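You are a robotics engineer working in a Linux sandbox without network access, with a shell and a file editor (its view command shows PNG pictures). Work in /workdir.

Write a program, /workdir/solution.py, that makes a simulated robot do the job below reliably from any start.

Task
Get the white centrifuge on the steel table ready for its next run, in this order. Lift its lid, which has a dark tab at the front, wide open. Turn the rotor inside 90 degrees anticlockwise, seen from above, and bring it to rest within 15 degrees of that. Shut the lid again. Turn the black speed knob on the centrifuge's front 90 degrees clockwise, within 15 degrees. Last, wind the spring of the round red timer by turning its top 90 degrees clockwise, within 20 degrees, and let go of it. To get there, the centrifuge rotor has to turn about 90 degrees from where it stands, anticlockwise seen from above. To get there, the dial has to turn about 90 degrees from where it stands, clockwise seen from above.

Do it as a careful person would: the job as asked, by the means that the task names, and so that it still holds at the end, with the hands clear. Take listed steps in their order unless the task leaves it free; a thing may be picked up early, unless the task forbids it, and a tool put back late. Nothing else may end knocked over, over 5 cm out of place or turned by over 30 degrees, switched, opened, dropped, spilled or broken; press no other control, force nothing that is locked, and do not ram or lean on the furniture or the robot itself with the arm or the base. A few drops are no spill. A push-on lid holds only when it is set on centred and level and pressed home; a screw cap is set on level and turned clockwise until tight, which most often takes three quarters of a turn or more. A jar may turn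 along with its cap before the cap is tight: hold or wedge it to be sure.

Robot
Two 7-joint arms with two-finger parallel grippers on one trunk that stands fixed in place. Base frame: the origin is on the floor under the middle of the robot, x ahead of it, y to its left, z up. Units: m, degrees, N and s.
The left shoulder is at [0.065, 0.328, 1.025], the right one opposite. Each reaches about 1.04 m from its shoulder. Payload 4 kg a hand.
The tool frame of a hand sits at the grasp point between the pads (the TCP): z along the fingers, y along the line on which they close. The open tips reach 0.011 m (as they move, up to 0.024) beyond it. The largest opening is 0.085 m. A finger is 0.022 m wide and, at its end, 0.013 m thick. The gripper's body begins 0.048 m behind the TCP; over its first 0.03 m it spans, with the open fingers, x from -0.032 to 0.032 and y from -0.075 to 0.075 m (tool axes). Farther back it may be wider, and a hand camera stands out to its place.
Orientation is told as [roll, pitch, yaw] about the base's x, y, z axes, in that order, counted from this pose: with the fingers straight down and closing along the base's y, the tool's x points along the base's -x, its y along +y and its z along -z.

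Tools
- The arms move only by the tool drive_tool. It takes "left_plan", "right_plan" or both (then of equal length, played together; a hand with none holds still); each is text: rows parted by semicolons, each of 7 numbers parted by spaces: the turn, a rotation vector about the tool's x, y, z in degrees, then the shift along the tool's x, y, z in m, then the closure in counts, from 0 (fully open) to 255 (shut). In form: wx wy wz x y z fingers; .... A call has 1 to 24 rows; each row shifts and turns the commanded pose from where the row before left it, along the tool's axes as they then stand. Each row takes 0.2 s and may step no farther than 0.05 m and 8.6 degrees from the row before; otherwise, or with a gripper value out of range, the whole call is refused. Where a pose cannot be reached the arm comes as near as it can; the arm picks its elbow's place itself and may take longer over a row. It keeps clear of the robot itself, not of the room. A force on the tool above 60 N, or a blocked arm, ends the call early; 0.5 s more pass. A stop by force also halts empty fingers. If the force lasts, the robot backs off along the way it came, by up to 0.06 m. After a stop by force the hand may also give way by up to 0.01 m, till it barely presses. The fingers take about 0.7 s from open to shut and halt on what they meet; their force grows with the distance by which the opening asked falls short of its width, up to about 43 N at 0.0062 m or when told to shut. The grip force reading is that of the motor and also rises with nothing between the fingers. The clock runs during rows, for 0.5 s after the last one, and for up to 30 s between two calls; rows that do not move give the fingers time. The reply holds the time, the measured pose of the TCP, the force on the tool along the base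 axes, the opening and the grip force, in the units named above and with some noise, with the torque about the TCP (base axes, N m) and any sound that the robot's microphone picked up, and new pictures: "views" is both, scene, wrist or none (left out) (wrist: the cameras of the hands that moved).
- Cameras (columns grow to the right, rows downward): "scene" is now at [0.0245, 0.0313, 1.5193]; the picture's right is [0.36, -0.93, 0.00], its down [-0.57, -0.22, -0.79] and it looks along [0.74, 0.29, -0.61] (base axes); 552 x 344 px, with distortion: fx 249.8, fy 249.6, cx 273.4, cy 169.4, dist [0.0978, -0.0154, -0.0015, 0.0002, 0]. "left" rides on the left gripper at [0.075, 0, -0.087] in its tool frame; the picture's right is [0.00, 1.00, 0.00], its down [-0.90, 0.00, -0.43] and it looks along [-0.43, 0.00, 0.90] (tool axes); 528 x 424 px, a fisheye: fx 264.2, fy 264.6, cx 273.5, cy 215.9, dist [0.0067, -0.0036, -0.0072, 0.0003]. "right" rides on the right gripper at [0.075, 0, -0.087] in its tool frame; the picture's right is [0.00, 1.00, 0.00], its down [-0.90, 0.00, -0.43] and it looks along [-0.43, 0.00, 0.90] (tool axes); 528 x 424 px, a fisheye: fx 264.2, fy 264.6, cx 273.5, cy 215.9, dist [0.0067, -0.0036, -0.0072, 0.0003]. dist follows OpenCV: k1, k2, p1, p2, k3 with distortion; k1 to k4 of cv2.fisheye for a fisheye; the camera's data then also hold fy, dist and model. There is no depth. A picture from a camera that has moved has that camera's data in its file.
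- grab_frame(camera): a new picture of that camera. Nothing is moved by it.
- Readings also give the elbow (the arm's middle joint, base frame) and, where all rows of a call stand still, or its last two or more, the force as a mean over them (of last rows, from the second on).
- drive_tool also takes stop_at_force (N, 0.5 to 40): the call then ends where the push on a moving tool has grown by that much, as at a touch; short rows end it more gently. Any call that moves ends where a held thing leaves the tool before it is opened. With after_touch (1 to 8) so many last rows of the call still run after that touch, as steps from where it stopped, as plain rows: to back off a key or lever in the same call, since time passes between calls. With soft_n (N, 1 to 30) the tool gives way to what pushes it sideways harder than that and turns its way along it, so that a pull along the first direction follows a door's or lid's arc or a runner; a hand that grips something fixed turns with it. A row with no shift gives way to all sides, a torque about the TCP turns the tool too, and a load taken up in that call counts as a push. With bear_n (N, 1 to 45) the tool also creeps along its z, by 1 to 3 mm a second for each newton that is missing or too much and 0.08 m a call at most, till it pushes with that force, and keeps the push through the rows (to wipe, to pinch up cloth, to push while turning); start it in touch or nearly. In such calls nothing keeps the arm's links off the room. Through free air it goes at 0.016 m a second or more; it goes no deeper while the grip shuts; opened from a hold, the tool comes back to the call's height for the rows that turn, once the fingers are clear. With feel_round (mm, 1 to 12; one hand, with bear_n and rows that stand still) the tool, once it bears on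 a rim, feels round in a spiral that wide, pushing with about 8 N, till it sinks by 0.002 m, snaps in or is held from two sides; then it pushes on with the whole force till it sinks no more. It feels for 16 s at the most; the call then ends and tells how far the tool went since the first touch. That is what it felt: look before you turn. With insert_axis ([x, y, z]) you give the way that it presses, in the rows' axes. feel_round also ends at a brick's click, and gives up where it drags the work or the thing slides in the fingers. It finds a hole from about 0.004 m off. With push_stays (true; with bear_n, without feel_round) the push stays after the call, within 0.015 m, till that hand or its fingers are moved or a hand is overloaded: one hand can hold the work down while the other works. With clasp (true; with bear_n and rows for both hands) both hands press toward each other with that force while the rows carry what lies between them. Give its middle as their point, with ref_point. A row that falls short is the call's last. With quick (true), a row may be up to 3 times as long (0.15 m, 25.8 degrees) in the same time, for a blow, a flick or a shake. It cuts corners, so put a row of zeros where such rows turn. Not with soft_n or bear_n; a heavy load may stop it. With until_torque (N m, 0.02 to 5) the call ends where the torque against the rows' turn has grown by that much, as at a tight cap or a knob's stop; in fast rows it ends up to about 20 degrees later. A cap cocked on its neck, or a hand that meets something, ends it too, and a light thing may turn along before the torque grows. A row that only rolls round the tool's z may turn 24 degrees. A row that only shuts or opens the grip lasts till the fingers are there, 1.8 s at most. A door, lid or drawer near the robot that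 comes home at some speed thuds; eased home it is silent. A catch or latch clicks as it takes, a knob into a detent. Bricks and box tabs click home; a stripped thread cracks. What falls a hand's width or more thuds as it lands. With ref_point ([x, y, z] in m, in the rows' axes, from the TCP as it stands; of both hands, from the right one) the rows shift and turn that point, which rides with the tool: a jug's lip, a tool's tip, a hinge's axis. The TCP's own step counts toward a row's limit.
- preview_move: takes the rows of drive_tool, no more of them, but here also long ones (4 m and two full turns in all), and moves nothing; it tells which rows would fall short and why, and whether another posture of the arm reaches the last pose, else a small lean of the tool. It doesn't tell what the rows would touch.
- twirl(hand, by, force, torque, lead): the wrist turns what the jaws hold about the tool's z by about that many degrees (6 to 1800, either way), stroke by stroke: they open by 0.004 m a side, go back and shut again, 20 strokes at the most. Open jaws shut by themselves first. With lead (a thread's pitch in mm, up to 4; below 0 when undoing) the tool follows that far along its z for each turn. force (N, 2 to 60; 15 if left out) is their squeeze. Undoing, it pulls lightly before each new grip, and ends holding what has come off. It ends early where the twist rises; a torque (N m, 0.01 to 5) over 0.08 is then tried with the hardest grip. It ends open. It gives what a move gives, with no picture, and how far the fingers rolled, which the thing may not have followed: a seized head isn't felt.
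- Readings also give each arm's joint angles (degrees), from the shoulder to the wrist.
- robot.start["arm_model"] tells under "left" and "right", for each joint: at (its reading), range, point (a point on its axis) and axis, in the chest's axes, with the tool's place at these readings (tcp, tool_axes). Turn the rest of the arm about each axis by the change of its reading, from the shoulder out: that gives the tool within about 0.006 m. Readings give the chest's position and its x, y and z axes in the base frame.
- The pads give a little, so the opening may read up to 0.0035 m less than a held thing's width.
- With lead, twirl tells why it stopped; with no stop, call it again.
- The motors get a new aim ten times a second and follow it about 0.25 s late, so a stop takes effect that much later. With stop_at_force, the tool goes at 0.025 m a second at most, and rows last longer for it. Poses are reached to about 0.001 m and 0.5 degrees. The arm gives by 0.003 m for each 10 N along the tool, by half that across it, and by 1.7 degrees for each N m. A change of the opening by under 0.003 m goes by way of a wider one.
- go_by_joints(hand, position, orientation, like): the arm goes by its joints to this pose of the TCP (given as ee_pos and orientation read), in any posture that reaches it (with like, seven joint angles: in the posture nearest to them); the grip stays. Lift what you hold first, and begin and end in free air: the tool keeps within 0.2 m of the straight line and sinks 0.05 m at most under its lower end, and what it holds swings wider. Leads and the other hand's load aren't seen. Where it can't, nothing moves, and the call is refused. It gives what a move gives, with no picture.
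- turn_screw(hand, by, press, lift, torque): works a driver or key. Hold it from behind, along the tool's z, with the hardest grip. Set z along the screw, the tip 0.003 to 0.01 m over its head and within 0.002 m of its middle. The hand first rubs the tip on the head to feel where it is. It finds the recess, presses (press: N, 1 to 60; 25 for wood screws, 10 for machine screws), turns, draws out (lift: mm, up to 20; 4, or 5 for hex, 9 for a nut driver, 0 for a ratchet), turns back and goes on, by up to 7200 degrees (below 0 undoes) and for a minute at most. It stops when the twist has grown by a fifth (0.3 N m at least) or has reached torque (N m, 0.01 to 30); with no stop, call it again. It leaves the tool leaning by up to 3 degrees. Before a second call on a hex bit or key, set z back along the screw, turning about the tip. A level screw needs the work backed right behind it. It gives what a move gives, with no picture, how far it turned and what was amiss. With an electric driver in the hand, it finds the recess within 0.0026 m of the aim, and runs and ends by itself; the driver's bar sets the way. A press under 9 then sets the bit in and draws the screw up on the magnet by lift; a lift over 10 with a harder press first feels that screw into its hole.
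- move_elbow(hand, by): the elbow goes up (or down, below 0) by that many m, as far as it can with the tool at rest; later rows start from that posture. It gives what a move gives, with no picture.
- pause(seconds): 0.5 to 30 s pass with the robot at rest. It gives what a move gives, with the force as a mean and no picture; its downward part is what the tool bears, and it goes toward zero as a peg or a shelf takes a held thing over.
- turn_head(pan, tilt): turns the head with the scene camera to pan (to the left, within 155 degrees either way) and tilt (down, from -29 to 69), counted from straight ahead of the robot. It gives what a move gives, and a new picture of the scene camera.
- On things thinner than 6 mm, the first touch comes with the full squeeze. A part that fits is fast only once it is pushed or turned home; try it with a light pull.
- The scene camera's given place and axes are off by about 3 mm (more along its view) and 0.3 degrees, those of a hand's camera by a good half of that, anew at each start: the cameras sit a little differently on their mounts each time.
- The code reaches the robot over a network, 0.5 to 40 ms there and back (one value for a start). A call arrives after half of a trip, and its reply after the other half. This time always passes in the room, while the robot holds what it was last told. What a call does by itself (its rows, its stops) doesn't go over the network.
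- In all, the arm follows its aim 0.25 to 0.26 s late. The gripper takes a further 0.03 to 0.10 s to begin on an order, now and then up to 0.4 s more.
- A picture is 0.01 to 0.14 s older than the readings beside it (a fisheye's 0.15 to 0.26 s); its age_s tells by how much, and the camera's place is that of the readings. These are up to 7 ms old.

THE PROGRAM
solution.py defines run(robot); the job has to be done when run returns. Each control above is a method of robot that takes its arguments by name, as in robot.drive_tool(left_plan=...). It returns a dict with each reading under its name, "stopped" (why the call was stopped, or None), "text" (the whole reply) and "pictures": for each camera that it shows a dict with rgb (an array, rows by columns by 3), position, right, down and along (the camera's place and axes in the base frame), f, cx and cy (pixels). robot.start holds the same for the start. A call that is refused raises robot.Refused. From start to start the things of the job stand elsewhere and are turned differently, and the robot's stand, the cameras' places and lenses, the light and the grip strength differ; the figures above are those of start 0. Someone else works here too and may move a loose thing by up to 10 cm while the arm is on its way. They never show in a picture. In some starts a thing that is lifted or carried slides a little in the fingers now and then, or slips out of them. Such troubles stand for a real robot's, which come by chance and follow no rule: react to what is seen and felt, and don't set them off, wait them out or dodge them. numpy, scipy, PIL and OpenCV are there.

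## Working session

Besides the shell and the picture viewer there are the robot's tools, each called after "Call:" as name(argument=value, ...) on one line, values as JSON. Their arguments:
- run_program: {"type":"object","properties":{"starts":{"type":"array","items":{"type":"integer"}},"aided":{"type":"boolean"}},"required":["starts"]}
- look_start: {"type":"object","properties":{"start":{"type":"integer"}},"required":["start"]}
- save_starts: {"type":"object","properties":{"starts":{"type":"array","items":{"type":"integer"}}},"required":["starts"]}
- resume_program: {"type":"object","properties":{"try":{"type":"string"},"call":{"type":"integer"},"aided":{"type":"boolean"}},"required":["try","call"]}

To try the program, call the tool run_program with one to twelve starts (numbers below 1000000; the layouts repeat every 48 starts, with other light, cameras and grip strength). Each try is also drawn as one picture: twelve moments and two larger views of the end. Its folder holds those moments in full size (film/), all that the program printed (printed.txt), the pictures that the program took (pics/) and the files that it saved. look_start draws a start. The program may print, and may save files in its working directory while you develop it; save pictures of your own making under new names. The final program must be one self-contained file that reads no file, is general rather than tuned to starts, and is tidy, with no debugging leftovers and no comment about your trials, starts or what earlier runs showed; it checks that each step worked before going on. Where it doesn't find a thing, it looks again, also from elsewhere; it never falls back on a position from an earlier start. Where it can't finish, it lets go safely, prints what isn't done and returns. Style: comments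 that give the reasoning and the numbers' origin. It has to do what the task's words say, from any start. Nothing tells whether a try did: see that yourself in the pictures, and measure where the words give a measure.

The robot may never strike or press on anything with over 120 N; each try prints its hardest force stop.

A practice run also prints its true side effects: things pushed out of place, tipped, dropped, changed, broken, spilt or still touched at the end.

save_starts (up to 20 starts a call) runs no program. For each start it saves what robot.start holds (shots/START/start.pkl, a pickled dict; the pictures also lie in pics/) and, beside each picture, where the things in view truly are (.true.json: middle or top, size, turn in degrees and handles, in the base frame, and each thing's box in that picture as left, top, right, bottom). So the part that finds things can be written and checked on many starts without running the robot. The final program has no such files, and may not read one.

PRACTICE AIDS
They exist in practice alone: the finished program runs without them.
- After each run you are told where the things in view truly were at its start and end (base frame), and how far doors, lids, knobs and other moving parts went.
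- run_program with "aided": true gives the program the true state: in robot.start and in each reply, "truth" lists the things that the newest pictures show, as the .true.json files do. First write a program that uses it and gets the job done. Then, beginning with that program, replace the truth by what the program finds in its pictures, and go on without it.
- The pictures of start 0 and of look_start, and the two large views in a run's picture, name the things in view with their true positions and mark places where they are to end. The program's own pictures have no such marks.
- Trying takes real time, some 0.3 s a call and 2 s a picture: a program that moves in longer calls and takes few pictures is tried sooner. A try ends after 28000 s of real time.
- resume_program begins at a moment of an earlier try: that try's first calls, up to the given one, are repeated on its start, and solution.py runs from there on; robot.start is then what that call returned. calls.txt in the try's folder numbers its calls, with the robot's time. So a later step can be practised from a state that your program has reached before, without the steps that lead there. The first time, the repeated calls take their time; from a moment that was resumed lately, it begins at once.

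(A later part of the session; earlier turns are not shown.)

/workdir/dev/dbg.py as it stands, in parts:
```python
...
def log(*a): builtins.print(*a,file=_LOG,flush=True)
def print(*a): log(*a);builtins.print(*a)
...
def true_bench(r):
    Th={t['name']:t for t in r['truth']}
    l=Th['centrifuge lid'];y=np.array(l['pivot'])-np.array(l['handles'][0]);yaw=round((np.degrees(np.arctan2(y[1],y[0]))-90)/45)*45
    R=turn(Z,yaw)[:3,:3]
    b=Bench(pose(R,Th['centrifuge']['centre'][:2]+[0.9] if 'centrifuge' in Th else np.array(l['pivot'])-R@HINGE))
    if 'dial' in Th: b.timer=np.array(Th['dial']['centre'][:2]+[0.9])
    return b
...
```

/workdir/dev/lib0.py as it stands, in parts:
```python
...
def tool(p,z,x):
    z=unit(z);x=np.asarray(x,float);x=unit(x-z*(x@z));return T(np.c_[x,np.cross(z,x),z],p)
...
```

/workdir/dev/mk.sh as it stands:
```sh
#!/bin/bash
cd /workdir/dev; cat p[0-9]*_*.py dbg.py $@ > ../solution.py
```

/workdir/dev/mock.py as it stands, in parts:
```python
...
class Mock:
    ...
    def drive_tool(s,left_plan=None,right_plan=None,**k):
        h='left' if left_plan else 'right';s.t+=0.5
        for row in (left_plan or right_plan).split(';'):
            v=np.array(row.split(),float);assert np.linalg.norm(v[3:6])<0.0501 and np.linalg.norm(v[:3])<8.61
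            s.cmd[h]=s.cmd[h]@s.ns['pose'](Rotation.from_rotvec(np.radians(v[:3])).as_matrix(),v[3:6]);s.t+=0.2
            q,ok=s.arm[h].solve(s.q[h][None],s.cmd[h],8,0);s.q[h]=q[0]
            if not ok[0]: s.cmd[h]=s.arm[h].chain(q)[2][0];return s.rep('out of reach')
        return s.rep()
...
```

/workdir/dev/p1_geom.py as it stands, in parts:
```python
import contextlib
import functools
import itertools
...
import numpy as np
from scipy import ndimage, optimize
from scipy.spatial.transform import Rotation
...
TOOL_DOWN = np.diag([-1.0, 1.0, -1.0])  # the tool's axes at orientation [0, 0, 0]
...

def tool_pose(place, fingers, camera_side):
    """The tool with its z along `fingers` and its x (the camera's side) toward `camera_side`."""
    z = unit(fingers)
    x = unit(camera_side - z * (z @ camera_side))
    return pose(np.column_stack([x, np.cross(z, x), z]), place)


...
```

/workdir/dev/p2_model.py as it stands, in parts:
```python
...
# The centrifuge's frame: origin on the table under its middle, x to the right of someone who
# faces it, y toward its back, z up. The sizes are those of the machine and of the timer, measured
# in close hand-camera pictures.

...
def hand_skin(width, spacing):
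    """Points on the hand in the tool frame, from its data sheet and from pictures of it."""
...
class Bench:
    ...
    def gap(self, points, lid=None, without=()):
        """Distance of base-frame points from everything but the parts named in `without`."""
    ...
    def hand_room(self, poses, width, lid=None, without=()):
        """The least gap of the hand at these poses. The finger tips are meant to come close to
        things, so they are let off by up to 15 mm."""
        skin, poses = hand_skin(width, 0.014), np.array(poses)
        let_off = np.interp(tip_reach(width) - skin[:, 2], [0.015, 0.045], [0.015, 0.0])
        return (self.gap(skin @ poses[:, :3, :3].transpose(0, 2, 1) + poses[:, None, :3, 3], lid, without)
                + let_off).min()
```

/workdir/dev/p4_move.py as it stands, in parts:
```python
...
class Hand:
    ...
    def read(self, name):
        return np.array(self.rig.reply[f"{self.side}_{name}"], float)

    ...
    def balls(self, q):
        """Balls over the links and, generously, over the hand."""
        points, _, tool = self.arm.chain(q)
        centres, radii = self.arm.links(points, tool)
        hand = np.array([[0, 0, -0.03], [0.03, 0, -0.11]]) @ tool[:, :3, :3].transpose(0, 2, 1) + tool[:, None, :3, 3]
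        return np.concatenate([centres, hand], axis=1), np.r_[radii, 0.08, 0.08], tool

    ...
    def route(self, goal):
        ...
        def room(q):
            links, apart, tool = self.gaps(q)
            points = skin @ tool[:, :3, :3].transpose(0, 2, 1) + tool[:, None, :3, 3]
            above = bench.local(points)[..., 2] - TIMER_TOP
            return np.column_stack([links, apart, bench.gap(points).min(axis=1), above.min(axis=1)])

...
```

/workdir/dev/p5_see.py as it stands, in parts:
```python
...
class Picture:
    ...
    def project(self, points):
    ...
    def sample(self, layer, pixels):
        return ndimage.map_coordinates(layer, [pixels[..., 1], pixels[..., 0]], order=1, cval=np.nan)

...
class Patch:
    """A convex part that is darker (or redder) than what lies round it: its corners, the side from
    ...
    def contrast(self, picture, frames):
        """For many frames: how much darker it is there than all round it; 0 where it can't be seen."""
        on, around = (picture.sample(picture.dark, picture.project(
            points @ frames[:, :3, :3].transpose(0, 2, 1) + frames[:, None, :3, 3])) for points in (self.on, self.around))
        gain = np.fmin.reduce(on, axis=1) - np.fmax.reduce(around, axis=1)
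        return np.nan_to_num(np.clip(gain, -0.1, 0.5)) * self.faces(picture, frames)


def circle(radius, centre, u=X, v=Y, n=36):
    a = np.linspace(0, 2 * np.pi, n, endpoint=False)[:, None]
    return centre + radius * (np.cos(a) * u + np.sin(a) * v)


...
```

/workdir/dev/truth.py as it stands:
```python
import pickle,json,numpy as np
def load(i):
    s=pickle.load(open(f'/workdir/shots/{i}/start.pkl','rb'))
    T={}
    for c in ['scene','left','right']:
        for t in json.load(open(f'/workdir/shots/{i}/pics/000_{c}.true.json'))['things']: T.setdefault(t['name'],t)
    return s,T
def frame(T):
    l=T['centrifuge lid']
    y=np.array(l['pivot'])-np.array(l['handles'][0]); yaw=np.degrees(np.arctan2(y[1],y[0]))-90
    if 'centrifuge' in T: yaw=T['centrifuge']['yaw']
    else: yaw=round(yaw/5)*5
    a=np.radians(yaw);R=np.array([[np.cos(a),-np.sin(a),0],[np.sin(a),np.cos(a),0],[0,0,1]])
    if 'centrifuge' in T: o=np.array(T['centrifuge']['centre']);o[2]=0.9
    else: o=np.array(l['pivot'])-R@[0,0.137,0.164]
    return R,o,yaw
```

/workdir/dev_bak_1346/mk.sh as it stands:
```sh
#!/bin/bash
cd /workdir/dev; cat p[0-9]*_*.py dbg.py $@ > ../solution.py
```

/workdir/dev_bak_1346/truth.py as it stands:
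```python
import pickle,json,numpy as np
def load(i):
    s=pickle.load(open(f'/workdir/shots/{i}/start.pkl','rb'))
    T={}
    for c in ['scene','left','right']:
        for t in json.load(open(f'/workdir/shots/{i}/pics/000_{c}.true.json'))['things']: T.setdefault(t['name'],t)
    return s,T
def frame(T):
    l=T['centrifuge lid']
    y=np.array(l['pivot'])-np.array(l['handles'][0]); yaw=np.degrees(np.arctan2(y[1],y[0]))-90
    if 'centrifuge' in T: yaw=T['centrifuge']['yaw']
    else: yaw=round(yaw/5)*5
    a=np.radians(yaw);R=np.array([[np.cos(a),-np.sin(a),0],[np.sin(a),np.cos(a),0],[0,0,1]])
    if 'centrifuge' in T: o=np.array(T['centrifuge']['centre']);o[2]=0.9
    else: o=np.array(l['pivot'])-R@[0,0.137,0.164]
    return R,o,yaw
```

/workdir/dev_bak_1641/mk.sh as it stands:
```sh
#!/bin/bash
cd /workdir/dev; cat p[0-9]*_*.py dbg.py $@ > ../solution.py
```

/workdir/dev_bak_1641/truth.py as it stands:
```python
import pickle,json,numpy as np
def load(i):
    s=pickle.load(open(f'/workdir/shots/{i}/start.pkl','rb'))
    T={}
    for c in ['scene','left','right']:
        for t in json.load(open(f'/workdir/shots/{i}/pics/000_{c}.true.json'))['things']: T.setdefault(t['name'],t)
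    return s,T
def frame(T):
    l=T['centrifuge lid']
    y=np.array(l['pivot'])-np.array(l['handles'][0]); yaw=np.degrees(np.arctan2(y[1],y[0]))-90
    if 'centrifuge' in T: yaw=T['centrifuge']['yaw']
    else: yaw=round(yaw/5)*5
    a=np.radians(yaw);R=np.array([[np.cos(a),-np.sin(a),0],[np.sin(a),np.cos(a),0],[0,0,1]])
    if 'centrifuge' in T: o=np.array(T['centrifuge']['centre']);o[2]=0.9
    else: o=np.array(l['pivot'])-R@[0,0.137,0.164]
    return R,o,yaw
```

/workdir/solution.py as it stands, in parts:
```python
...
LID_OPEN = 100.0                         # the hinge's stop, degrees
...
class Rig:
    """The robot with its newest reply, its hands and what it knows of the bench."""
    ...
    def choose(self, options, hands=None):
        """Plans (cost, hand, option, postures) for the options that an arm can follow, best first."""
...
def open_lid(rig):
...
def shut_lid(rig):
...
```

```bash
cd /workdir; nproc; cat > dev/thud.py <<'E'
import glob,re,numpy as np
for f in sorted(glob.glob('/workdir/runs/0[34]*_*/log.txt')):
    n=int(f.split('/')[3][:3])
    if n<32 or n in (33,34,40): continue
    L=open(f).read().split('\n')
    rel=[l for l in L if l.startswith('RELOC')]
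    for i,l in enumerate(L):
        if l.startswith("PLAN the lid's edge"):
            rows=[k for k in L[i+1:i+16] if re.match(r'#\d+ dr .*w6\d\.\d',k)]
            if len(rows)<5: continue
            fo=[k for k in L[i+1:i+10] if k.startswith('follow')]
            d=re.findall(r'array\((.*?)\)',l)[1]
            a,b=rows[-3],rows[-2]
            g=lambda k:re.search(r't(\d+) (\[.*?\]) F (\[.*?\])',k).groups()
            print(f.split('/')[3],l.split()[4][0],d.replace(' ',''),int(g(b)[0])-int(g(a)[0]),g(a)[1:],g(b)[2],'THUD' if any('thud' in k for k in rows) else '')
E
python3 dev/thud.py | sed 's/  */ /g'; for r in 035_start161 041_start243; do grep -B3 -A1 thud runs/$r/log.txt | cut -c1-200; done
```

```text
2
032_start53 l [0.45,0.65,-0.62] 4 ('[ 2.8 -148.4 209.6]', '[-0.3 -4.1 -0.9]') [-0.1 -0. 1. ] 
032_start56 l [0.52,0.74,-0.42] 4 ('[ -2.4 -154.4 211.7]', '[ 0.6 -1.3 -1.9]') [ 0.1 0. -0.5] 
032_start61 l [0.52,0.74,-0.42] 4 ('[ -0.7 -155.2 212.3]', '[ 1.1 -1.7 -1.9]') [-1.1 0.6 0.1] 
032_start63 l [0.33,0.92,-0.21] 3 ('[ -4.1 -160.6 214.1]', '[ 0.1 -0.5 -1.7]') [-0.6 -0.6 -0.5] 
032_start65 l [0.45,0.65,-0.62] 3 ('[ 3.3 -148.7 209.4]', '[-1.6 -1.4 -1.5]') [-0. -1. -0.7] 
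032_start66 l [0.52,0.74,-0.42] 4 ('[ -1.9 -154.8 214.3]', '[ 0.2 0.2 -0.6]') [-0.8 0.9 -0.2] 
032_start68 l [0.3,0.81,-0.5] 4 ('[ -1.1 -149.9 212.6]', '[-0.2 -0.6 -2. ]') [-0.1 -0.1 0.2] 
032_start69 l [0.52,0.74,-0.42] 3 ('[ -0.5 -156.1 213.4]', '[ 0.8 -2.1 -1.3]') [-0.1 -0.8 -0.3] 
032_start71 l [0.56,0.81,-0.17] 4 ('[ -8.2 -161.9 213.3]', '[-0.3 -0. -1.4]') [-0.1 0.1 0. ] 
032_start73 l [0.52,0.74,-0.42] 4 ('[ -2.1 -154.6 212.6]', '[ 0.6 -1.2 -1.5]') [-0.7 -0. -0.4] 
032_start74 l [0.52,0.74,-0.42] 3 ('[ -1.3 -155.7 213.4]', '[ 0.3 -0.4 -1.6]') [0.3 0.7 0. ] 
032_start76 l [-0.,0.98,-0.21] 2 ('[ -0.6 -157.7 213.6]', '[-0.3 0.3 -1.3]') [ 0.3 1.1 -0.1] 
035_start144 l [0.52,0.74,-0.42] 3 ('[ -2.3 -155.3 212.3]', '[-0.9 -1.3 -1.3]') [ 0.1 -0.6 1. ] 
035_start146 l [0.52,0.74,-0.42] 3 ('[ -1.9 -154.1 213.2]', '[ 1.3 -1.6 -1.9]') [-0.3 0.1 0.7] 
035_start148 l [0.56,0.81,-0.17] 4 ('[ -7.7 -162.2 213.4]', '[-0. -0.7 -2.1]') [-0.3 0.6 -0.1] 
035_start153 r [0.,0.69,-0.72] 3 ('[ 0.1 -137.5 206.3]', '[ 0.3 -2.2 -2.5]') [ 0.3 -0.5 0.5] 
035_start157 l [0.52,0.74,-0.42] 3 ('[ -2.7 -154.2 212.7]', '[-0.5 -0.1 -2. ]') [ 0. -0.8 0.1] 
035_start161 l [0.,0.69,-0.72] 3 ('[ 0.2 -137.2 206.7]', '[-0.2 -2.7 -1.6]') [ 0.1 -0.4 0.4] THUD
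035_start169 l [0.52,0.74,-0.42] 4 ('[ -2.4 -155.5 211.7]', '[ 0.7 -1.4 -1.2]') [-0.6 0.1 -0.4] 
035_start173 l [0.45,0.65,-0.62] 3 ('[ 3.5 -148.8 208.3]', '[-1.6 -3. -2.1]') [-0.2 -0.3 0.5] 
037_start146 l [0.52,0.74,-0.42] 5 ('[ -1.9 -153.9 213.3]', '[ 0. -1.6 -1.2]') [ 0.2 -0.5 -0.1] 
037_start161 l [0.,0.69,-0.72] 5 ('[ -0. -137. 206.9]', '[-0.1 -4.5 -1.6]') [ 0.8 -0.9 -0.3] 
041_start240 l [0.52,0.74,-0.42] 6 ('[ -2.8 -152.9 212.5]', '[-1.2 0.1 -1.6]') [-0.9 0.1 -0.1] 
041_start242 l [0.52,0.74,-0.42] 4 ('[ -2.3 -155.6 212.3]', '[ 0.4 -0.7 -1.1]') [ 0.1 -0.8 -0.2] 
041_start243 l [0.52,0.74,-0.42] 5 ('[ -1.6 -155.7 213.3]', '[-0.4 -0.2 -1.5]') [ 0.9 -0.1 -0.1] THUD
041_start244 l [0.56,0.81,-0.17] 4 ('[ -7. -163. 213.3]', '[ 0.3 -0.1 -1.8]') [-0. 0.7 -0.8] 
041_start255 l [0.52,0.74,-0.42] 5 ('[ -0.5 -154.9 213.2]', '[ 0.4 -1.5 -2.3]') [0.1 0.4 0.3] 
041_start257 l [0.45,0.65,-0.62] 5 ('[ 3.4 -148.6 208.7]', '[-0.6 -3.2 -1.3]') [-0.2 -0. 0.1] 
041_start259 l [0.45,0.65,-0.62] 5 ('[ 2.4 -148.7 207.7]', '[-1.2 -2.9 -2. ]') [-0.3 -0.1 -0.2] 
041_start275 l [0.52,0.74,-0.42] 4 ('[ -1.8 -155.9 212.5]', '[ 0.4 0.1 -2.4]') [0.1 0.4 0. ] 
043_start288 l [0.52,0.74,-0.42] 6 ('[ -1.8 -154.9 212.6]', '[ 0.4 -1.7 -1.4]') [0.6 1. 0.6] 
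043_start290 l [0.56,0.81,-0.17] 5 ('[ -8.2 -161. 213.3]', '[-0.2 -0.2 -1.6]') [0.4 0.1 0.1] THUD
043_start293 l [0.56,0.81,-0.17] 6 ('[ -7.1 -161.7 214.6]', '[ 0.9 -0.4 -1.1]') [0.2 0.1 0.2] 
043_start294 l [0.52,0.74,-0.42] 5 ('[ -2.8 -153.9 213.8]', '[ 1.7 -1.8 -1.6]') [0.7 0.1 0.1] 
043_start296 l [0.56,0.81,-0.17] 4 ('[ -6.3 -161.9 213. ]', '[ 1.1 0.1 -1.4]') [-1. -0.6 -0.3] 
043_start298 l [0.25,0.68,-0.69] 4 ('[ 2.9 -142.2 207.1]', '[ 0.1 -2.7 -1.7]') [ 0.1 0.8 -0.2] 
043_start306 l [0.56,0.81,-0.17] 4 ('[ -8. -162.2 213.4]', '[ 0.9 -1.8 -1.7]') [-0.4 -0.1 0.3] 
043_start313 l [0.56,0.81,-0.17] 5 ('[ -7.8 -161.7 213.2]', '[ 0.1 1.8 -1.4]') [ 0.4 -0.2 -0.1] 
#81 dr l t121 [-104.7  190.8  408.4] F [ 0.  -0.9 -0.3] M [ 0.01  0.   -0.01] w65.8 g0 [-22, 53, -17, 48, 83, -69, -92]  
#82 dr l t127 [-102.7  -35.1  392.6] F [ 0.4 -2.  -1.3] M [-0.03  0.01 -0.05] w65.8 g0 [-29, 6, -14, 117, 60, -57, 10]  
#83 dr l t132 [   0.2 -137.2  206.7] F [-0.2 -2.7 -1.6] M [-0.07 -0.04  0.06] w65.8 g2 [-26, 6, -67, 109, 50, 43, 21]  
#84 dr l t135 [   0.5 -135.9  186.6] F [ 0.1 -0.4  0.4] M [ 0.01  0.   -0.04] w65.5 g0 [-22, 8, -65, 112, 56, 42, 14]  heard: thud 
#85 dr l t137 [   0.8 -197.9  251.8] F [-0.7  1.3  0.6] M [-0.02  0.02  0.01] w65.5 g0 [-21, -12, -52, 109, 19, 42, 47]  
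#86 dr l t134 [-110.5  196.6  409.7] F [-0.3 -0.3  0.4] M [0.01 0.02 0.01] w65.2 g0 [-3, 23, 28, 76, -91, 57, -94]  
#87 dr l t140 [-64.1 -48.1 383.5] F [-0.4 -0.2 -1.3] M [-0.05  0.01  0.01] w65.5 g0 [-79, -19, -84, 101, -38, 8, -103]  
#88 dr l t145 [  -1.6 -155.7  213.3] F [-0.4 -0.2 -1.5] M [ 0.01 -0.01  0.  ] w65.5 g0 [-84, -61, -80, 98, -50, 30, -102]  
#89 dr l t150 [   0.  -157.2  193.6] F [ 0.9 -0.1 -0.1] M [-0.01 -0.03  0.01] w65.2 g0 [-84, -62, -82, 99, -51, 28, -101]  heard: thud 
#90 dr l t152 [ -46.5 -224.4  231.3] F [ 0.8 -0.  -0.3] M [-0.   -0.01  0.03] w65.2 g0 [-76, -74, -60, 101, -63, 50, -94]  
```

```bash
cd /workdir; sed -n 86,96p runs/043_start290/calls.txt | cut -c1-400; ls runs/043_start290 | head -30; cat dev/e17.py | head -40; cat runs/043_start290/printed.txt
```

```text
86 186.8 s grab_frame
87 188.6 s drive_tool
88 190.8 s drive_tool
89 197.0 s drive_tool
90 201.5 s drive_tool
91 206.8 s drive_tool
92 208.3 s drive_tool
93 209.3 s drive_tool
94 210.3 s pause
95 210.3 s grab_frame
96 217.6 s go_by_joints
calls.txt
film
film.png
log.txt
pics
printed.txt
s016.pkl
s031.pkl
s040.pkl
s049.pkl
s058.pkl
s067.pkl
s076.pkl
s085.pkl
s086.pkl
s095.pkl
s112.pkl
s121.pkl
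s130.pkl
s139.pkl
s147.pkl
s157.pkl
s167.pkl
s177.pkl
s187.pkl
solution.py
def run(robot):
    for c in ("right","scene"):
        print([(t['name'],t['now']) for t in robot.grab_frame(camera=c).get('truth',[]) if 'knob' in t['name']])
Done: rotor 90 degrees anticlockwise, speed knob 90 and timer 94 degrees clockwise, lid shut.
```

```bash
cd /workdir; cp solution.py /tmp/sol_dev.py; cat dev/p1_geom.py > solution.py; cat >> solution.py <<'E'
def run(robot):
    r=robot.start
    R=Rotation.from_euler("xyz", r["left_orientation"], degrees=True).as_matrix() @ TOOL_DOWN
    d=R.T@np.array([0,0,-0.001])
    row="0 0 0 %.5f %.5f %.5f 60"%tuple(d)
    for k in range(20):
        r=robot.drive_tool(left_plan=row,views="wrist")
        t=[round(t['now'],2) for t in r.get('truth',[]) if t['name']=='centrifuge lid']
        print(k,r['left_ee_pos'],r['left_contact_force'],t,[l for l in r['text'].split('\n') if 'heard' in l])
E
```

```text
(no output)
```

Call:
resume_program(try="043_start290", call=90, aided=true)

```text
start 290: the program ran to its end; ended at 214 s after 20 calls; force stops 0; side effects: none; picture: runs/044_start290/film.png
truly, at the start (base frame, m): centrifuge lid middle [0.707, 0.141, 1.076], turned to -0.0 degrees (shut 0.0, open 100.0); centrifuge speed knob middle [0.623, 0.015, 0.932], turned to 0.0 degrees (shut 0.0, open 270.0); dial middle [0.479, 0.049, 0.948], turned to 0.0 degrees (shut 0.0, open 355.0); lab timer middle [0.479, 0.049, 0.917], turned 127.0 degrees; centrifuge middle [0.709, 0.143, 0.98], turned -45.0 degrees
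truly, at the end (base frame, m): centrifuge lid middle [0.707, 0.141, 1.076], turned to -0.0 degrees (shut 0.0, open 100.0); centrifuge speed knob middle [0.623, 0.015, 0.932], turned to 0.0 degrees (shut 0.0, open 270.0); dial middle [0.479, 0.049, 0.948], turned to 0.0 degrees (shut 0.0, open 355.0); centrifuge power button middle [0.665, -0.019, 0.926], slid to -0.0 (shut 0.0, open 0.002); centrifuge middle [0.709, 0.143, 0.98], turned -45.0 degrees; lab timer middle [0.479, 0.049, 0.917], turned 127.0 degrees
truly, parts that move: centrifuge lid turns from 0 (shut) to 100 (open) degrees: -0 at the start, -0 to 100 on the way, -0 at the end; centrifuge speed knob turns from 0 (shut) to 270 (open) degrees: 0 at the start, 0 to 0 on the way, 0 at the end; dial turns from 0 (shut) to 355 (open) degrees: 0 at the start, 0 to 0 on the way, 0 at the end; centrifuge power button slides from 0 (shut) to 2 (open) mm: -0 at the start, -0 to -0 on the way, -0 at the end
0 [0.5879, 0.0363, 1.1115] [-1.0, 0.5, -2.0] [1.9] []
1 [0.5879, 0.0363, 1.1117] [-1.1, -0.2, -1.5] [2.0] []
2 [0.5879, 0.0363, 1.1099] [-0.3, -0.6, -1.2] [1.6] []
3 [0.5879, 0.0363, 1.1098] [0.2, 0.3, -1.9] [1.6] []
4 [0.5879, 0.0363, 1.1095] [-0.6, -0.5, -0.9] [1.6] []
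5 [0.5882, 0.0361, 1.1078] [-1.0, -1.4, -2.4] [1.3] []
6 [0.5883, 0.0361, 1.1076] [1.0, 0.0, -1.3] [1.3] []
7 [0.5881, 0.0353, 1.106] [-0.3, -0.5, -1.7] [0.9] []
8 [0.5877, 0.0354, 1.1049] [0.0, -1.2, -1.8] [0.6] []
9 [0.5877, 0.0356, 1.1044] [0.3, 0.4, -2.5] [0.6] []
10 [0.5875, 0.0356, 1.1024] [-0.7, 0.0, -1.4] [0.2] []
11 [0.5876, 0.0356, 1.1023] [0.8, 0.2, -2.0] [0.1] []
12 [0.5881, 0.0344, 1.1005] [0.5, -1.1, -0.2] [-0.0] []
13 [0.587, 0.0342, 1.0992] [-0.1, 1.5, 0.0] [-0.0] []
14 [0.5865, 0.035, 1.0983] [-0.6, 0.4, -0.8] [-0.0] []
15 [0.5866, 0.0349, 1.0969] [0.6, 0.1, -0.2] [-0.0] []
16 [0.5878, 0.0355, 1.0957] [-0.6, 0.2, -0.2] [-0.0] []
17 [0.5877, 0.0354, 1.0959] [-0.2, -0.4, -0.6] [-0.0] []
18 [0.5874, 0.0355, 1.094] [-0.3, 0.8, -0.1] [-0.0] []
19 [0.5864, 0.0351, 1.0938] [0.3, -0.4, 0.2] [-0.0] []
```

```bash
cd /workdir/dev; cp /tmp/sol_dev.py ../solution.py; cat robust.py | head -60; cat mock.py | head -60
```

```text
import sys,pickle,glob,os
os.environ['OMP_NUM_THREADS']='1';os.environ['OPENBLAS_NUM_THREADS']='1'
os.chdir('/tmp');sys.path.insert(0,'/workdir/dev')
src=''.join(open(f).read() for f in sorted(glob.glob('/workdir/dev/p[0-9]_*.py')))
exec(src+open('/workdir/dev/dbg.py').read())
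from mock import Mock
class Stop(Exception): pass
def one(a):
    i,step=a
    rb=Mock(i,globals());rig=Rig(rb);b=rig.bench=true_bench(rb.start);got={}
    def begin(o,what,hands=None): got['p']=rig.choose(o,hands);raise Stop
    rig.begin=begin
    try:
        if step=='shut': b.lid=LID_OPEN;shut_lid(rig)
        else: open_lid(rig)
    except Stop: pass
    if not got['p']: return '%d none'%i,1
    c,H,o,P=got['p'][0];A=H.arm;q0=P[0][1]
    p,ax,tl=A.chain(q0[None]);n=np.linalg.svd(np.concatenate([np.cross(ax,tl[:,None,:3,3]-p),ax],axis=2)[0].T)[2][-1]
    q,ok=A.solve(q0+np.radians([[-14],[-7],[0],[7],[14]])*n,o.way[0],8,0);worst=np.full(5,9.);lift=np.full(5,9.);j2=9;good=np.ones(5,bool)
    for a,t,lid in zip(o.way,o.way[1:],o.lids[1:]):
        for T in steps(a,t,0.014,5):
            q,ok=A.solve(q,T,10,0.02);good&=ok;j2=min(j2,np.linalg.svd(A.motions(*A.chain(q)),compute_uv=False)[2,-1])
        p,_,tl=A.chain(q);cc,r=A.links(p,tl)
        g=np.minimum(np.min([(box_gap(cc[:,2:],*x)-r[2:]).min(1) for x in TRUNK],axis=0),(b.gap(cc,lid)-r).min(1))
        worst=np.minimum(worst,g);lift=np.minimum(lift,A.elbow_lift(p[:,3],p[:,5])+.12)
    bad=worst.min()<0.01 or not good.all() or lift.min()<0.1 or j2<0.03
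    return '%d %s cost %.1f gap %s lift %.2f sv %.3f spread %d %s'%(i,H.side[0],c,(worst*100).round().astype(int),lift.min(),j2,np.degrees(np.ptp(q,axis=0).max()),('' if good.all() else 'SHORT')+' %s %s'%(np.round(b.frame[:3,:3].T@o.way[-1][:3,2],1),np.degrees(q0).round())),bad or 'ALL' in os.environ
if __name__=='__main__':
    import multiprocessing as mp,builtins
    for step in sys.argv[1:]:
        R=mp.Pool().map(one,[(i,step) for i in eval(os.environ.get('L','range(36)'))])
        builtins.print(step,'bad',sum(b for _,b in R),'mean cost %.2f'%np.mean([float(s.split()[3]) for s,_ in R if 'none' not in s]),*[s for s,b in R if b],sep='\n  ')
import sys,pickle,json,copy,numpy as np
sys.path.insert(0,'/workdir/dev')
from truth import load
from scipy.spatial.transform import Rotation
class Mock:
    class Refused(Exception): pass
    def __init__(s,i,ns):
        s.start,T=load(i);s.ns=ns;s.start['truth']=list(T.values())
        s.arm={h:ns['Arm'](s.start,h) for h in('left','right')};s.q={h:np.radians(s.start[h+'_joint angles']) for h in s.arm}
        s.cmd={h:s.arm[h].chain(s.q[h][None])[2][0] for h in s.arm};s.r={k:v for k,v in s.start.items() if k not in('truth','pictures')};s.t=0
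    def rep(s,text=''):
        r=dict(s.r);r['text']=text;r['time_s']=s.t
        for h in s.arm:
            M=s.arm[h].chain(s.q[h][None])[2][0]
            r[h+'_ee_pos']=M[:3,3];r[h+'_orientation']=Rotation.from_matrix(M[:3,:3]@np.diag([-1,1,-1])).as_euler('xyz',degrees=True);r[h+'_joint angles']=np.degrees(s.q[h])
        return r
    def go_by_joints(s,hand,position,orientation,like):
        s.q[hand]=np.radians(like);s.cmd[hand]=s.arm[hand].chain(s.q[hand][None])[2][0];s.t+=2.5;return s.rep()
    def drive_tool(s,left_plan=None,right_plan=None,**k):
        h='left' if left_plan else 'right';s.t+=0.5
        for row in (left_plan or right_plan).split(';'):
            v=np.array(row.split(),float);assert np.linalg.norm(v[3:6])<0.0501 and np.linalg.norm(v[:3])<8.61
            s.cmd[h]=s.cmd[h]@s.ns['pose'](Rotation.from_rotvec(np.radians(v[:3])).as_matrix(),v[3:6]);s.t+=0.2
            q,ok=s.arm[h].solve(s.q[h][None],s.cmd[h],8,0);s.q[h]=q[0]
            if not ok[0]: s.cmd[h]=s.arm[h].chain(q)[2][0];return s.rep('out of reach')
        return s.rep()
    def grab_frame(s,camera): return {**s.rep(),'pictures':{camera:s.start['pictures'][camera]}}
    def preview_move(s,**k): return {'text':'every row is in reach','stopped':None}
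    def pause(s,seconds): return s.rep()
    def turn_head(s,**k): return s.grab_frame('scene')
def sol(f='/workdir/solution.py'):
    ns={'__name__':'sol'};exec(compile(open(f).read(),f,'exec'),ns);return ns
```

```bash
cd /workdir; for d in runs/043_*; do echo $d $(grep PLAN $d/log.txt | grep -o 'options [0-9.]*s' | cut -d' ' -f2 | tr '\n' ' '); done; cat dev/p[0-9]*_*.py > /tmp/clean.py; awk 'length>120{print FILENAME": "FNR": "length}' /tmp/clean.py; python3 -m pyflakes /tmp/clean.py 2>&1 | head; python3 -m pycodestyle --max-line-length=120 /tmp/clean.py 2>&1 | head
```

```text
runs/043_start288 25.5s 2.7s 26.4s 2.0s 1.4s
runs/043_start290 16.8s 2.6s 24.0s 3.7s 3.0s
runs/043_start293 10.9s 1.8s 21.5s 6.4s 1.4s
runs/043_start294 22.4s 5.0s 32.0s 6.6s 2.1s
runs/043_start296 12.3s 2.5s 20.9s 13.9s 2.6s
runs/043_start298 20.4s 1.3s 17.5s 7.1s 3.3s
runs/043_start306 20.7s 3.8s 33.0s 7.1s 1.0s
runs/043_start313 11.1s 3.8s 30.3s 4.0s 1.4s
/tmp/clean.py: 688: 122
/tmp/clean.py: 811: 122
python3.13: No module named pyflakes
python3.13: No module named pycodestyle
```

```bash
cd /workdir/dev; cat > prof.py <<'E'
import sys,pickle,glob,os,time,cProfile,pstats
os.chdir('/tmp');sys.path.insert(0,'/workdir/dev')
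D=sys.argv[1]
src=''.join(open(f).read() for f in sorted(glob.glob(D+'/p[0-9]_*.py'))) if os.path.isdir(D) else open(D).read().split('import pickle,time')[0]
exec(src+open('/workdir/dev/dbg.py').read())
from mock import Mock
class Stop(Exception): pass
def one(i,step):
    rb=Mock(i,globals());rig=Rig(rb);b=rig.bench=true_bench(rb.start)
    def begin(o,what,hands=None): rig.choose(o,hands);raise Stop
    rig.begin=begin
    t=time.process_time();w=time.time()
    try:
        if step=='shut': b.lid=LID_OPEN;shut_lid(rig)
        else: open_lid(rig)
    except Stop: pass
    builtins.print(i,step,'cpu %.1f wall %.1f'%(time.process_time()-t,time.time()-w))
one(0,'open');one(0,'shut')
if len(sys.argv)>2:
    cProfile.run("one(0,'shut')",'/tmp/p.out');pstats.Stats('/tmp/p.out').sort_stats('tottime').print_stats(10)
E
python3 prof.py /workdir/runs/041_start240/solution.py; python3 prof.py /workdir/dev p | cut -c1-160; OPENBLAS_NUM_THREADS=1 python3 prof.py /workdir/dev
```

```text
0 open cpu 12.1 wall 12.1
0 shut cpu 17.6 wall 17.6
0 open cpu 13.2 wall 13.2
0 shut cpu 21.9 wall 21.9
0 shut cpu 32.6 wall 32.6
Mon Dec 21 17:05:33 2026    /tmp/p.out

         7414700 function calls in 32.612 seconds

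   Ordered by: internal time
   List reduced from 197 to 10 due to restriction <10>

   ncalls  tottime  percall  cumtime  percall filename:lineno(function)
    10090    6.433    0.001    8.012    0.001 <string>:228(chain)
     1212    2.451    0.002   12.510    0.010 <string>:251(solve)
    18944    1.532    0.000    1.532    0.000 <string>:144(box_gap)
    37905    1.428    0.000    2.870    0.000 <string>:38(turn)
     9720    1.294    0.000    3.250    0.000 <string>:60(steps)
   160905    1.246    0.000    1.246    0.000 {method 'reduce' of 'numpy.ufunc' objects}


0 open cpu 11.5 wall 11.5
0 shut cpu 16.5 wall 16.5
```

```bash
cd /workdir/dev; sed -n '688p;811p' /tmp/clean.py; cat > lint.py <<'E'
import ast,re,sys,collections
src=open(sys.argv[1]).read();t=ast.parse(src)
loads=collections.Counter()
for n in ast.walk(t):
    if isinstance(n,ast.Name) and isinstance(n.ctx,ast.Load): loads[n.id]+=1
    if isinstance(n,ast.Attribute) and isinstance(n.ctx,ast.Load): loads[n.attr]+=1
for n in ast.walk(t):
    if isinstance(n,(ast.FunctionDef,ast.ClassDef)) and not loads[n.name] and not n.name.startswith('__'): print('unused def',n.name,n.lineno)
    if isinstance(n,ast.Name) and isinstance(n.ctx,ast.Store) and not loads[n.id] and n.id!='_': print('unused name',n.id,n.lineno)
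    if isinstance(n,ast.Attribute) and isinstance(n.ctx,ast.Store) and not loads[n.attr]: print('unused attr',n.attr,n.lineno)
    if isinstance(n,(ast.Import,ast.ImportFrom)):
        for a in n.names:
            if not loads[(a.asname or a.name).split('.')[0]]: print('unused import',a.name)
    if isinstance(n,ast.FunctionDef):
        L={m.id for m in ast.walk(n) if isinstance(m,ast.Name) and isinstance(m.ctx,ast.Load)}
        for m in ast.walk(n):
            if isinstance(m,ast.Name) and isinstance(m.ctx,ast.Store) and m.id not in L and m.id!='_': print('unused local',m.id,m.lineno)
        for a in n.args.args:
            if a.arg not in L and a.arg!='self': print('unused arg',a.arg,n.name)
import builtins
D={n.id for n in ast.walk(t) if isinstance(n,ast.Name) and isinstance(n.ctx,ast.Store)}|{n.name for n in ast.walk(t) if isinstance(n,(ast.FunctionDef,ast.ClassDef,ast.ExceptHandler))}|{a.arg for a in ast.walk(t) if isinstance(a,ast.arg)}|{(a.asname or a.name) for a in ast.walk(t) if isinstance(a,ast.alias)}
for n in ast.walk(t):
    if isinstance(n,ast.Name) and n.id not in D and not hasattr(builtins,n.id): print('undefined',n.id,n.lineno)
for i,l in enumerate(src.split('\n'),1):
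    if len(l)>120: print('long',i)
    if l!=l.rstrip(): print('trail',i)
E
python3 lint.py /tmp/clean.py
```

```text
            points @ frames[:, :3, :3].transpose(0, 2, 1) + frames[:, None, :3, 3])) for points in (self.on, self.around))
TIMER_CAP = Patch(np.vstack([circle(r, z * Z) for r, z in ((0.031, 0.050), (0.029, 0.056), (0.026, 0.059))]), layer="red")
unused import optimize
unused def run 1386
unused arg lean cost
unused arg side cost
unused arg lean cost
long 688
long 811
```

```bash
cd /workdir/dev; cat > rel.py <<'E'
import numpy as np,collections,glob
from truth import load
D=collections.defaultdict(list)
for i in range(36):
    try: s,T=load(i)
    except Exception as e: continue
    l=T['centrifuge lid'];y=np.array(l['pivot'])-np.array(l['handles'][0]);yaw=np.radians(round((np.degrees(np.arctan2(y[1],y[0]))-90)/45)*45)
    R=np.array([[np.cos(yaw),-np.sin(yaw)],[np.sin(yaw),np.cos(yaw)]]);o=np.array(l['pivot'][:2])-R@[0,0.137]
    for n,t in T.items():
        c=t.get('centre') or t.get('top')
        if c: D[n].append(R.T@(np.array(c[:2])-o))
for n,v in D.items():
    v=np.array(v);print(n,len(v),v.min(0).round(3),v.max(0).round(3))
E
python3 rel.py; ls ../runs | cut -d_ -f2 | sed 's/start//' | awk '{print $1%48}' | sort -n | uniq -c | awk '{printf "%s:%s ",$2,$1}'; echo; ls -d ../runs/04[13]_* | sed 's/.*start//' | awk '{printf "%d ", $1%48}'
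```

```text
centrifuge lid 36 [-0.001 -0.003] [ 0.001 -0.002]
centrifuge speed knob 36 [ 0.03  -0.151] [ 0.03  -0.151]
dial 35 [-0.095 -0.253] [0.544 0.153]
centrifuge 33 [-0.001 -0.   ] [0.001 0.001]
lab timer 16 [-0.095 -0.253] [0.317 0.038]
centrifuge power button 16 [ 0.083 -0.146] [ 0.084 -0.145]
centrifuge plug 6 [-0.1    0.336] [-0.1    0.336]
centrifuge cord 6 [-0.074  0.268] [-0.074  0.269]
lab balance tare button 6 [ 0.61  -0.101] [ 0.61  -0.101]
balance pan 5 [0.55  0.019] [0.55  0.019]
lab balance side door 6 [0.651 0.018] [0.651 0.018]
bottle cap 5 [ 0.77  -0.202] [ 0.77  -0.202]
waste bottle 5 [ 0.77  -0.202] [ 0.77  -0.202]
stirrer plate heat dial 1 [ 0.905 -0.139] [ 0.905 -0.139]
stirrer plate stir dial 1 [ 0.995 -0.139] [ 0.995 -0.139]
stirrer plate 1 [0.95  0.003] [0.95  0.003]
0:15 1:6 2:10 3:4 4:9 5:6 6:2 7:2 8:5 9:2 10:7 11:2 12:1 13:3 14:1 15:2 16:1 17:7 18:2 19:7 20:1 21:1 22:4 23:1 24:1 25:8 26:1 27:1 28:1 29:9 30:3 31:2 32:1 33:1 34:2 35:2 
0 2 3 4 15 17 19 35 0 2 5 6 8 10 18 25 
```

```bash
cd /workdir; cp -r dev dev_bak_final1; cd dev; python3 - <<'E'
def sub(f,a,b):
    s=open(f).read();assert s.count(a)==1,(f,a,s.count(a));open(f,'w').write(s.replace(a,b))
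sub('p1_geom.py','import contextlib\n','''"""Get the centrifuge ready for its next run and wind the timer.

The steps, in their order:
  1. Lift the lid by its tab till it leans back on its stop.
  2. Turn the rotor 90 degrees anticlockwise, by the nut on its hub.
  3. Ease the lid shut.
  4. Turn the speed knob 90 degrees clockwise. If the timer leaves no room for the hand there, it is
     slid aside first and back afterwards.
  5. Wind the timer 90 degrees clockwise and let go of it.

The centrifuge and the timer are found in the pictures, by fitting the outlines of their dark and red
parts. Each step offers many holds, and a model of the arms picks the hand, hold and posture that have
room. The lid is looked at after each swing, and a round part after each stroke, to measure how far it
has really gone. After trouble the hands let go, the robot looks round, and the step is taken up again.

Units are m, degrees, N and s; only joint vectors are in radians. A pose is a 4 x 4 matrix.
"""
import contextlib
''')
sub('p1_geom.py','from scipy import ndimage, optimize','from scipy import ndimage')
sub('p5_see.py','''        on, around = (picture.sample(picture.dark, picture.project(
            points @ frames[:, :3, :3].transpose(0, 2, 1) + frames[:, None, :3, 3])) for points in (self.on, self.around))
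''','''        on, around = (picture.sample(picture.dark, picture.project(apply_each(frames, points)))
                      for points in (self.on, self.around))
''')
sub('p5_see.py','''TIMER_CAP = Patch(np.vstack([circle(r, z * Z) for r, z in ((0.031, 0.050), (0.029, 0.056), (0.026, 0.059))]), layer="red")
''','''CAP_PROFILE = [(0.031, 0.050), (0.029, 0.056), (0.026, 0.059)]  # radius and height, up its rounded edge
TIMER_CAP = Patch(np.vstack([circle(radius, height * Z) for radius, height in CAP_PROFILE]), layer="red")
''')
sub('p1_geom.py','''def tool_pose(''','''def apply_each(poses, points):
    """The points as each of many poses places them."""
    return np.asarray(points, float) @ poses[:, :3, :3].transpose(0, 2, 1) + poses[:, None, :3, 3]


def tool_pose(''')
sub('p2_model.py','''        skin, poses = hand_skin(width, 0.014), np.array(poses)
''','''        skin = hand_skin(width, 0.014)
''')
sub('p2_model.py','''        return (self.gap(skin @ poses[:, :3, :3].transpose(0, 2, 1) + poses[:, None, :3, 3], lid, without)
                + let_off).min()''','''        return (self.gap(apply_each(np.array(poses), skin), lid, without) + let_off).min()''')
sub('p4_move.py','''        hand = np.array([[0, 0, -0.03], [0.03, 0, -0.11]]) @ tool[:, :3, :3].transpose(0, 2, 1) + tool[:, None, :3, 3]
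''','''        hand = apply_each(tool, [[0, 0, -0.03], [0.03, 0, -0.11]])
''')
sub('p4_move.py','''            points = skin @ tool[:, :3, :3].transpose(0, 2, 1) + tool[:, None, :3, 3]
''','''            points = apply_each(tool, skin)
''')
sub('p2_model.py','''The sizes are those of the machine and of the timer, measured
# in close hand-camera pictures.''','''The sizes are measured on the machine and on the timer
# themselves; where the two stand is always taken from the pictures.''')
E
cat p[0-9]*_*.py > /tmp/clean.py; python3 lint.py /tmp/clean.py; sed -n 92,100p /tmp/clean.py; grep -n -i -E '\b(trial|tries|start [0-9]|earlier|run [0-9]|debug|TODO|truth|aided)\b' /tmp/clean.py
```

```text
unused def run 1408
unused arg lean cost
unused arg side cost
unused arg lean cost
    return np.linalg.norm(a[:3, 3] - b[:3, 3])


def wrap(angle, period=360.0):
    return (angle + period / 2) % period - period / 2


# ---------------------------------------------------------------- sizes
# The centrifuge's frame: origin on the table under its middle, x to the right of someone who
603:        # Some noise in the order keeps the first tries from being all alike.
801:    patches, tries = MACHINE[lid], []
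812:                tries.append((score.max(), frames[np.argmax(score)]))
813:    for _, frame in sorted(tries, key=lambda entry: -entry[0])[:4]:
```

```bash
cd /workdir/dev; ./mk.sh
```

```text
(no output)
```

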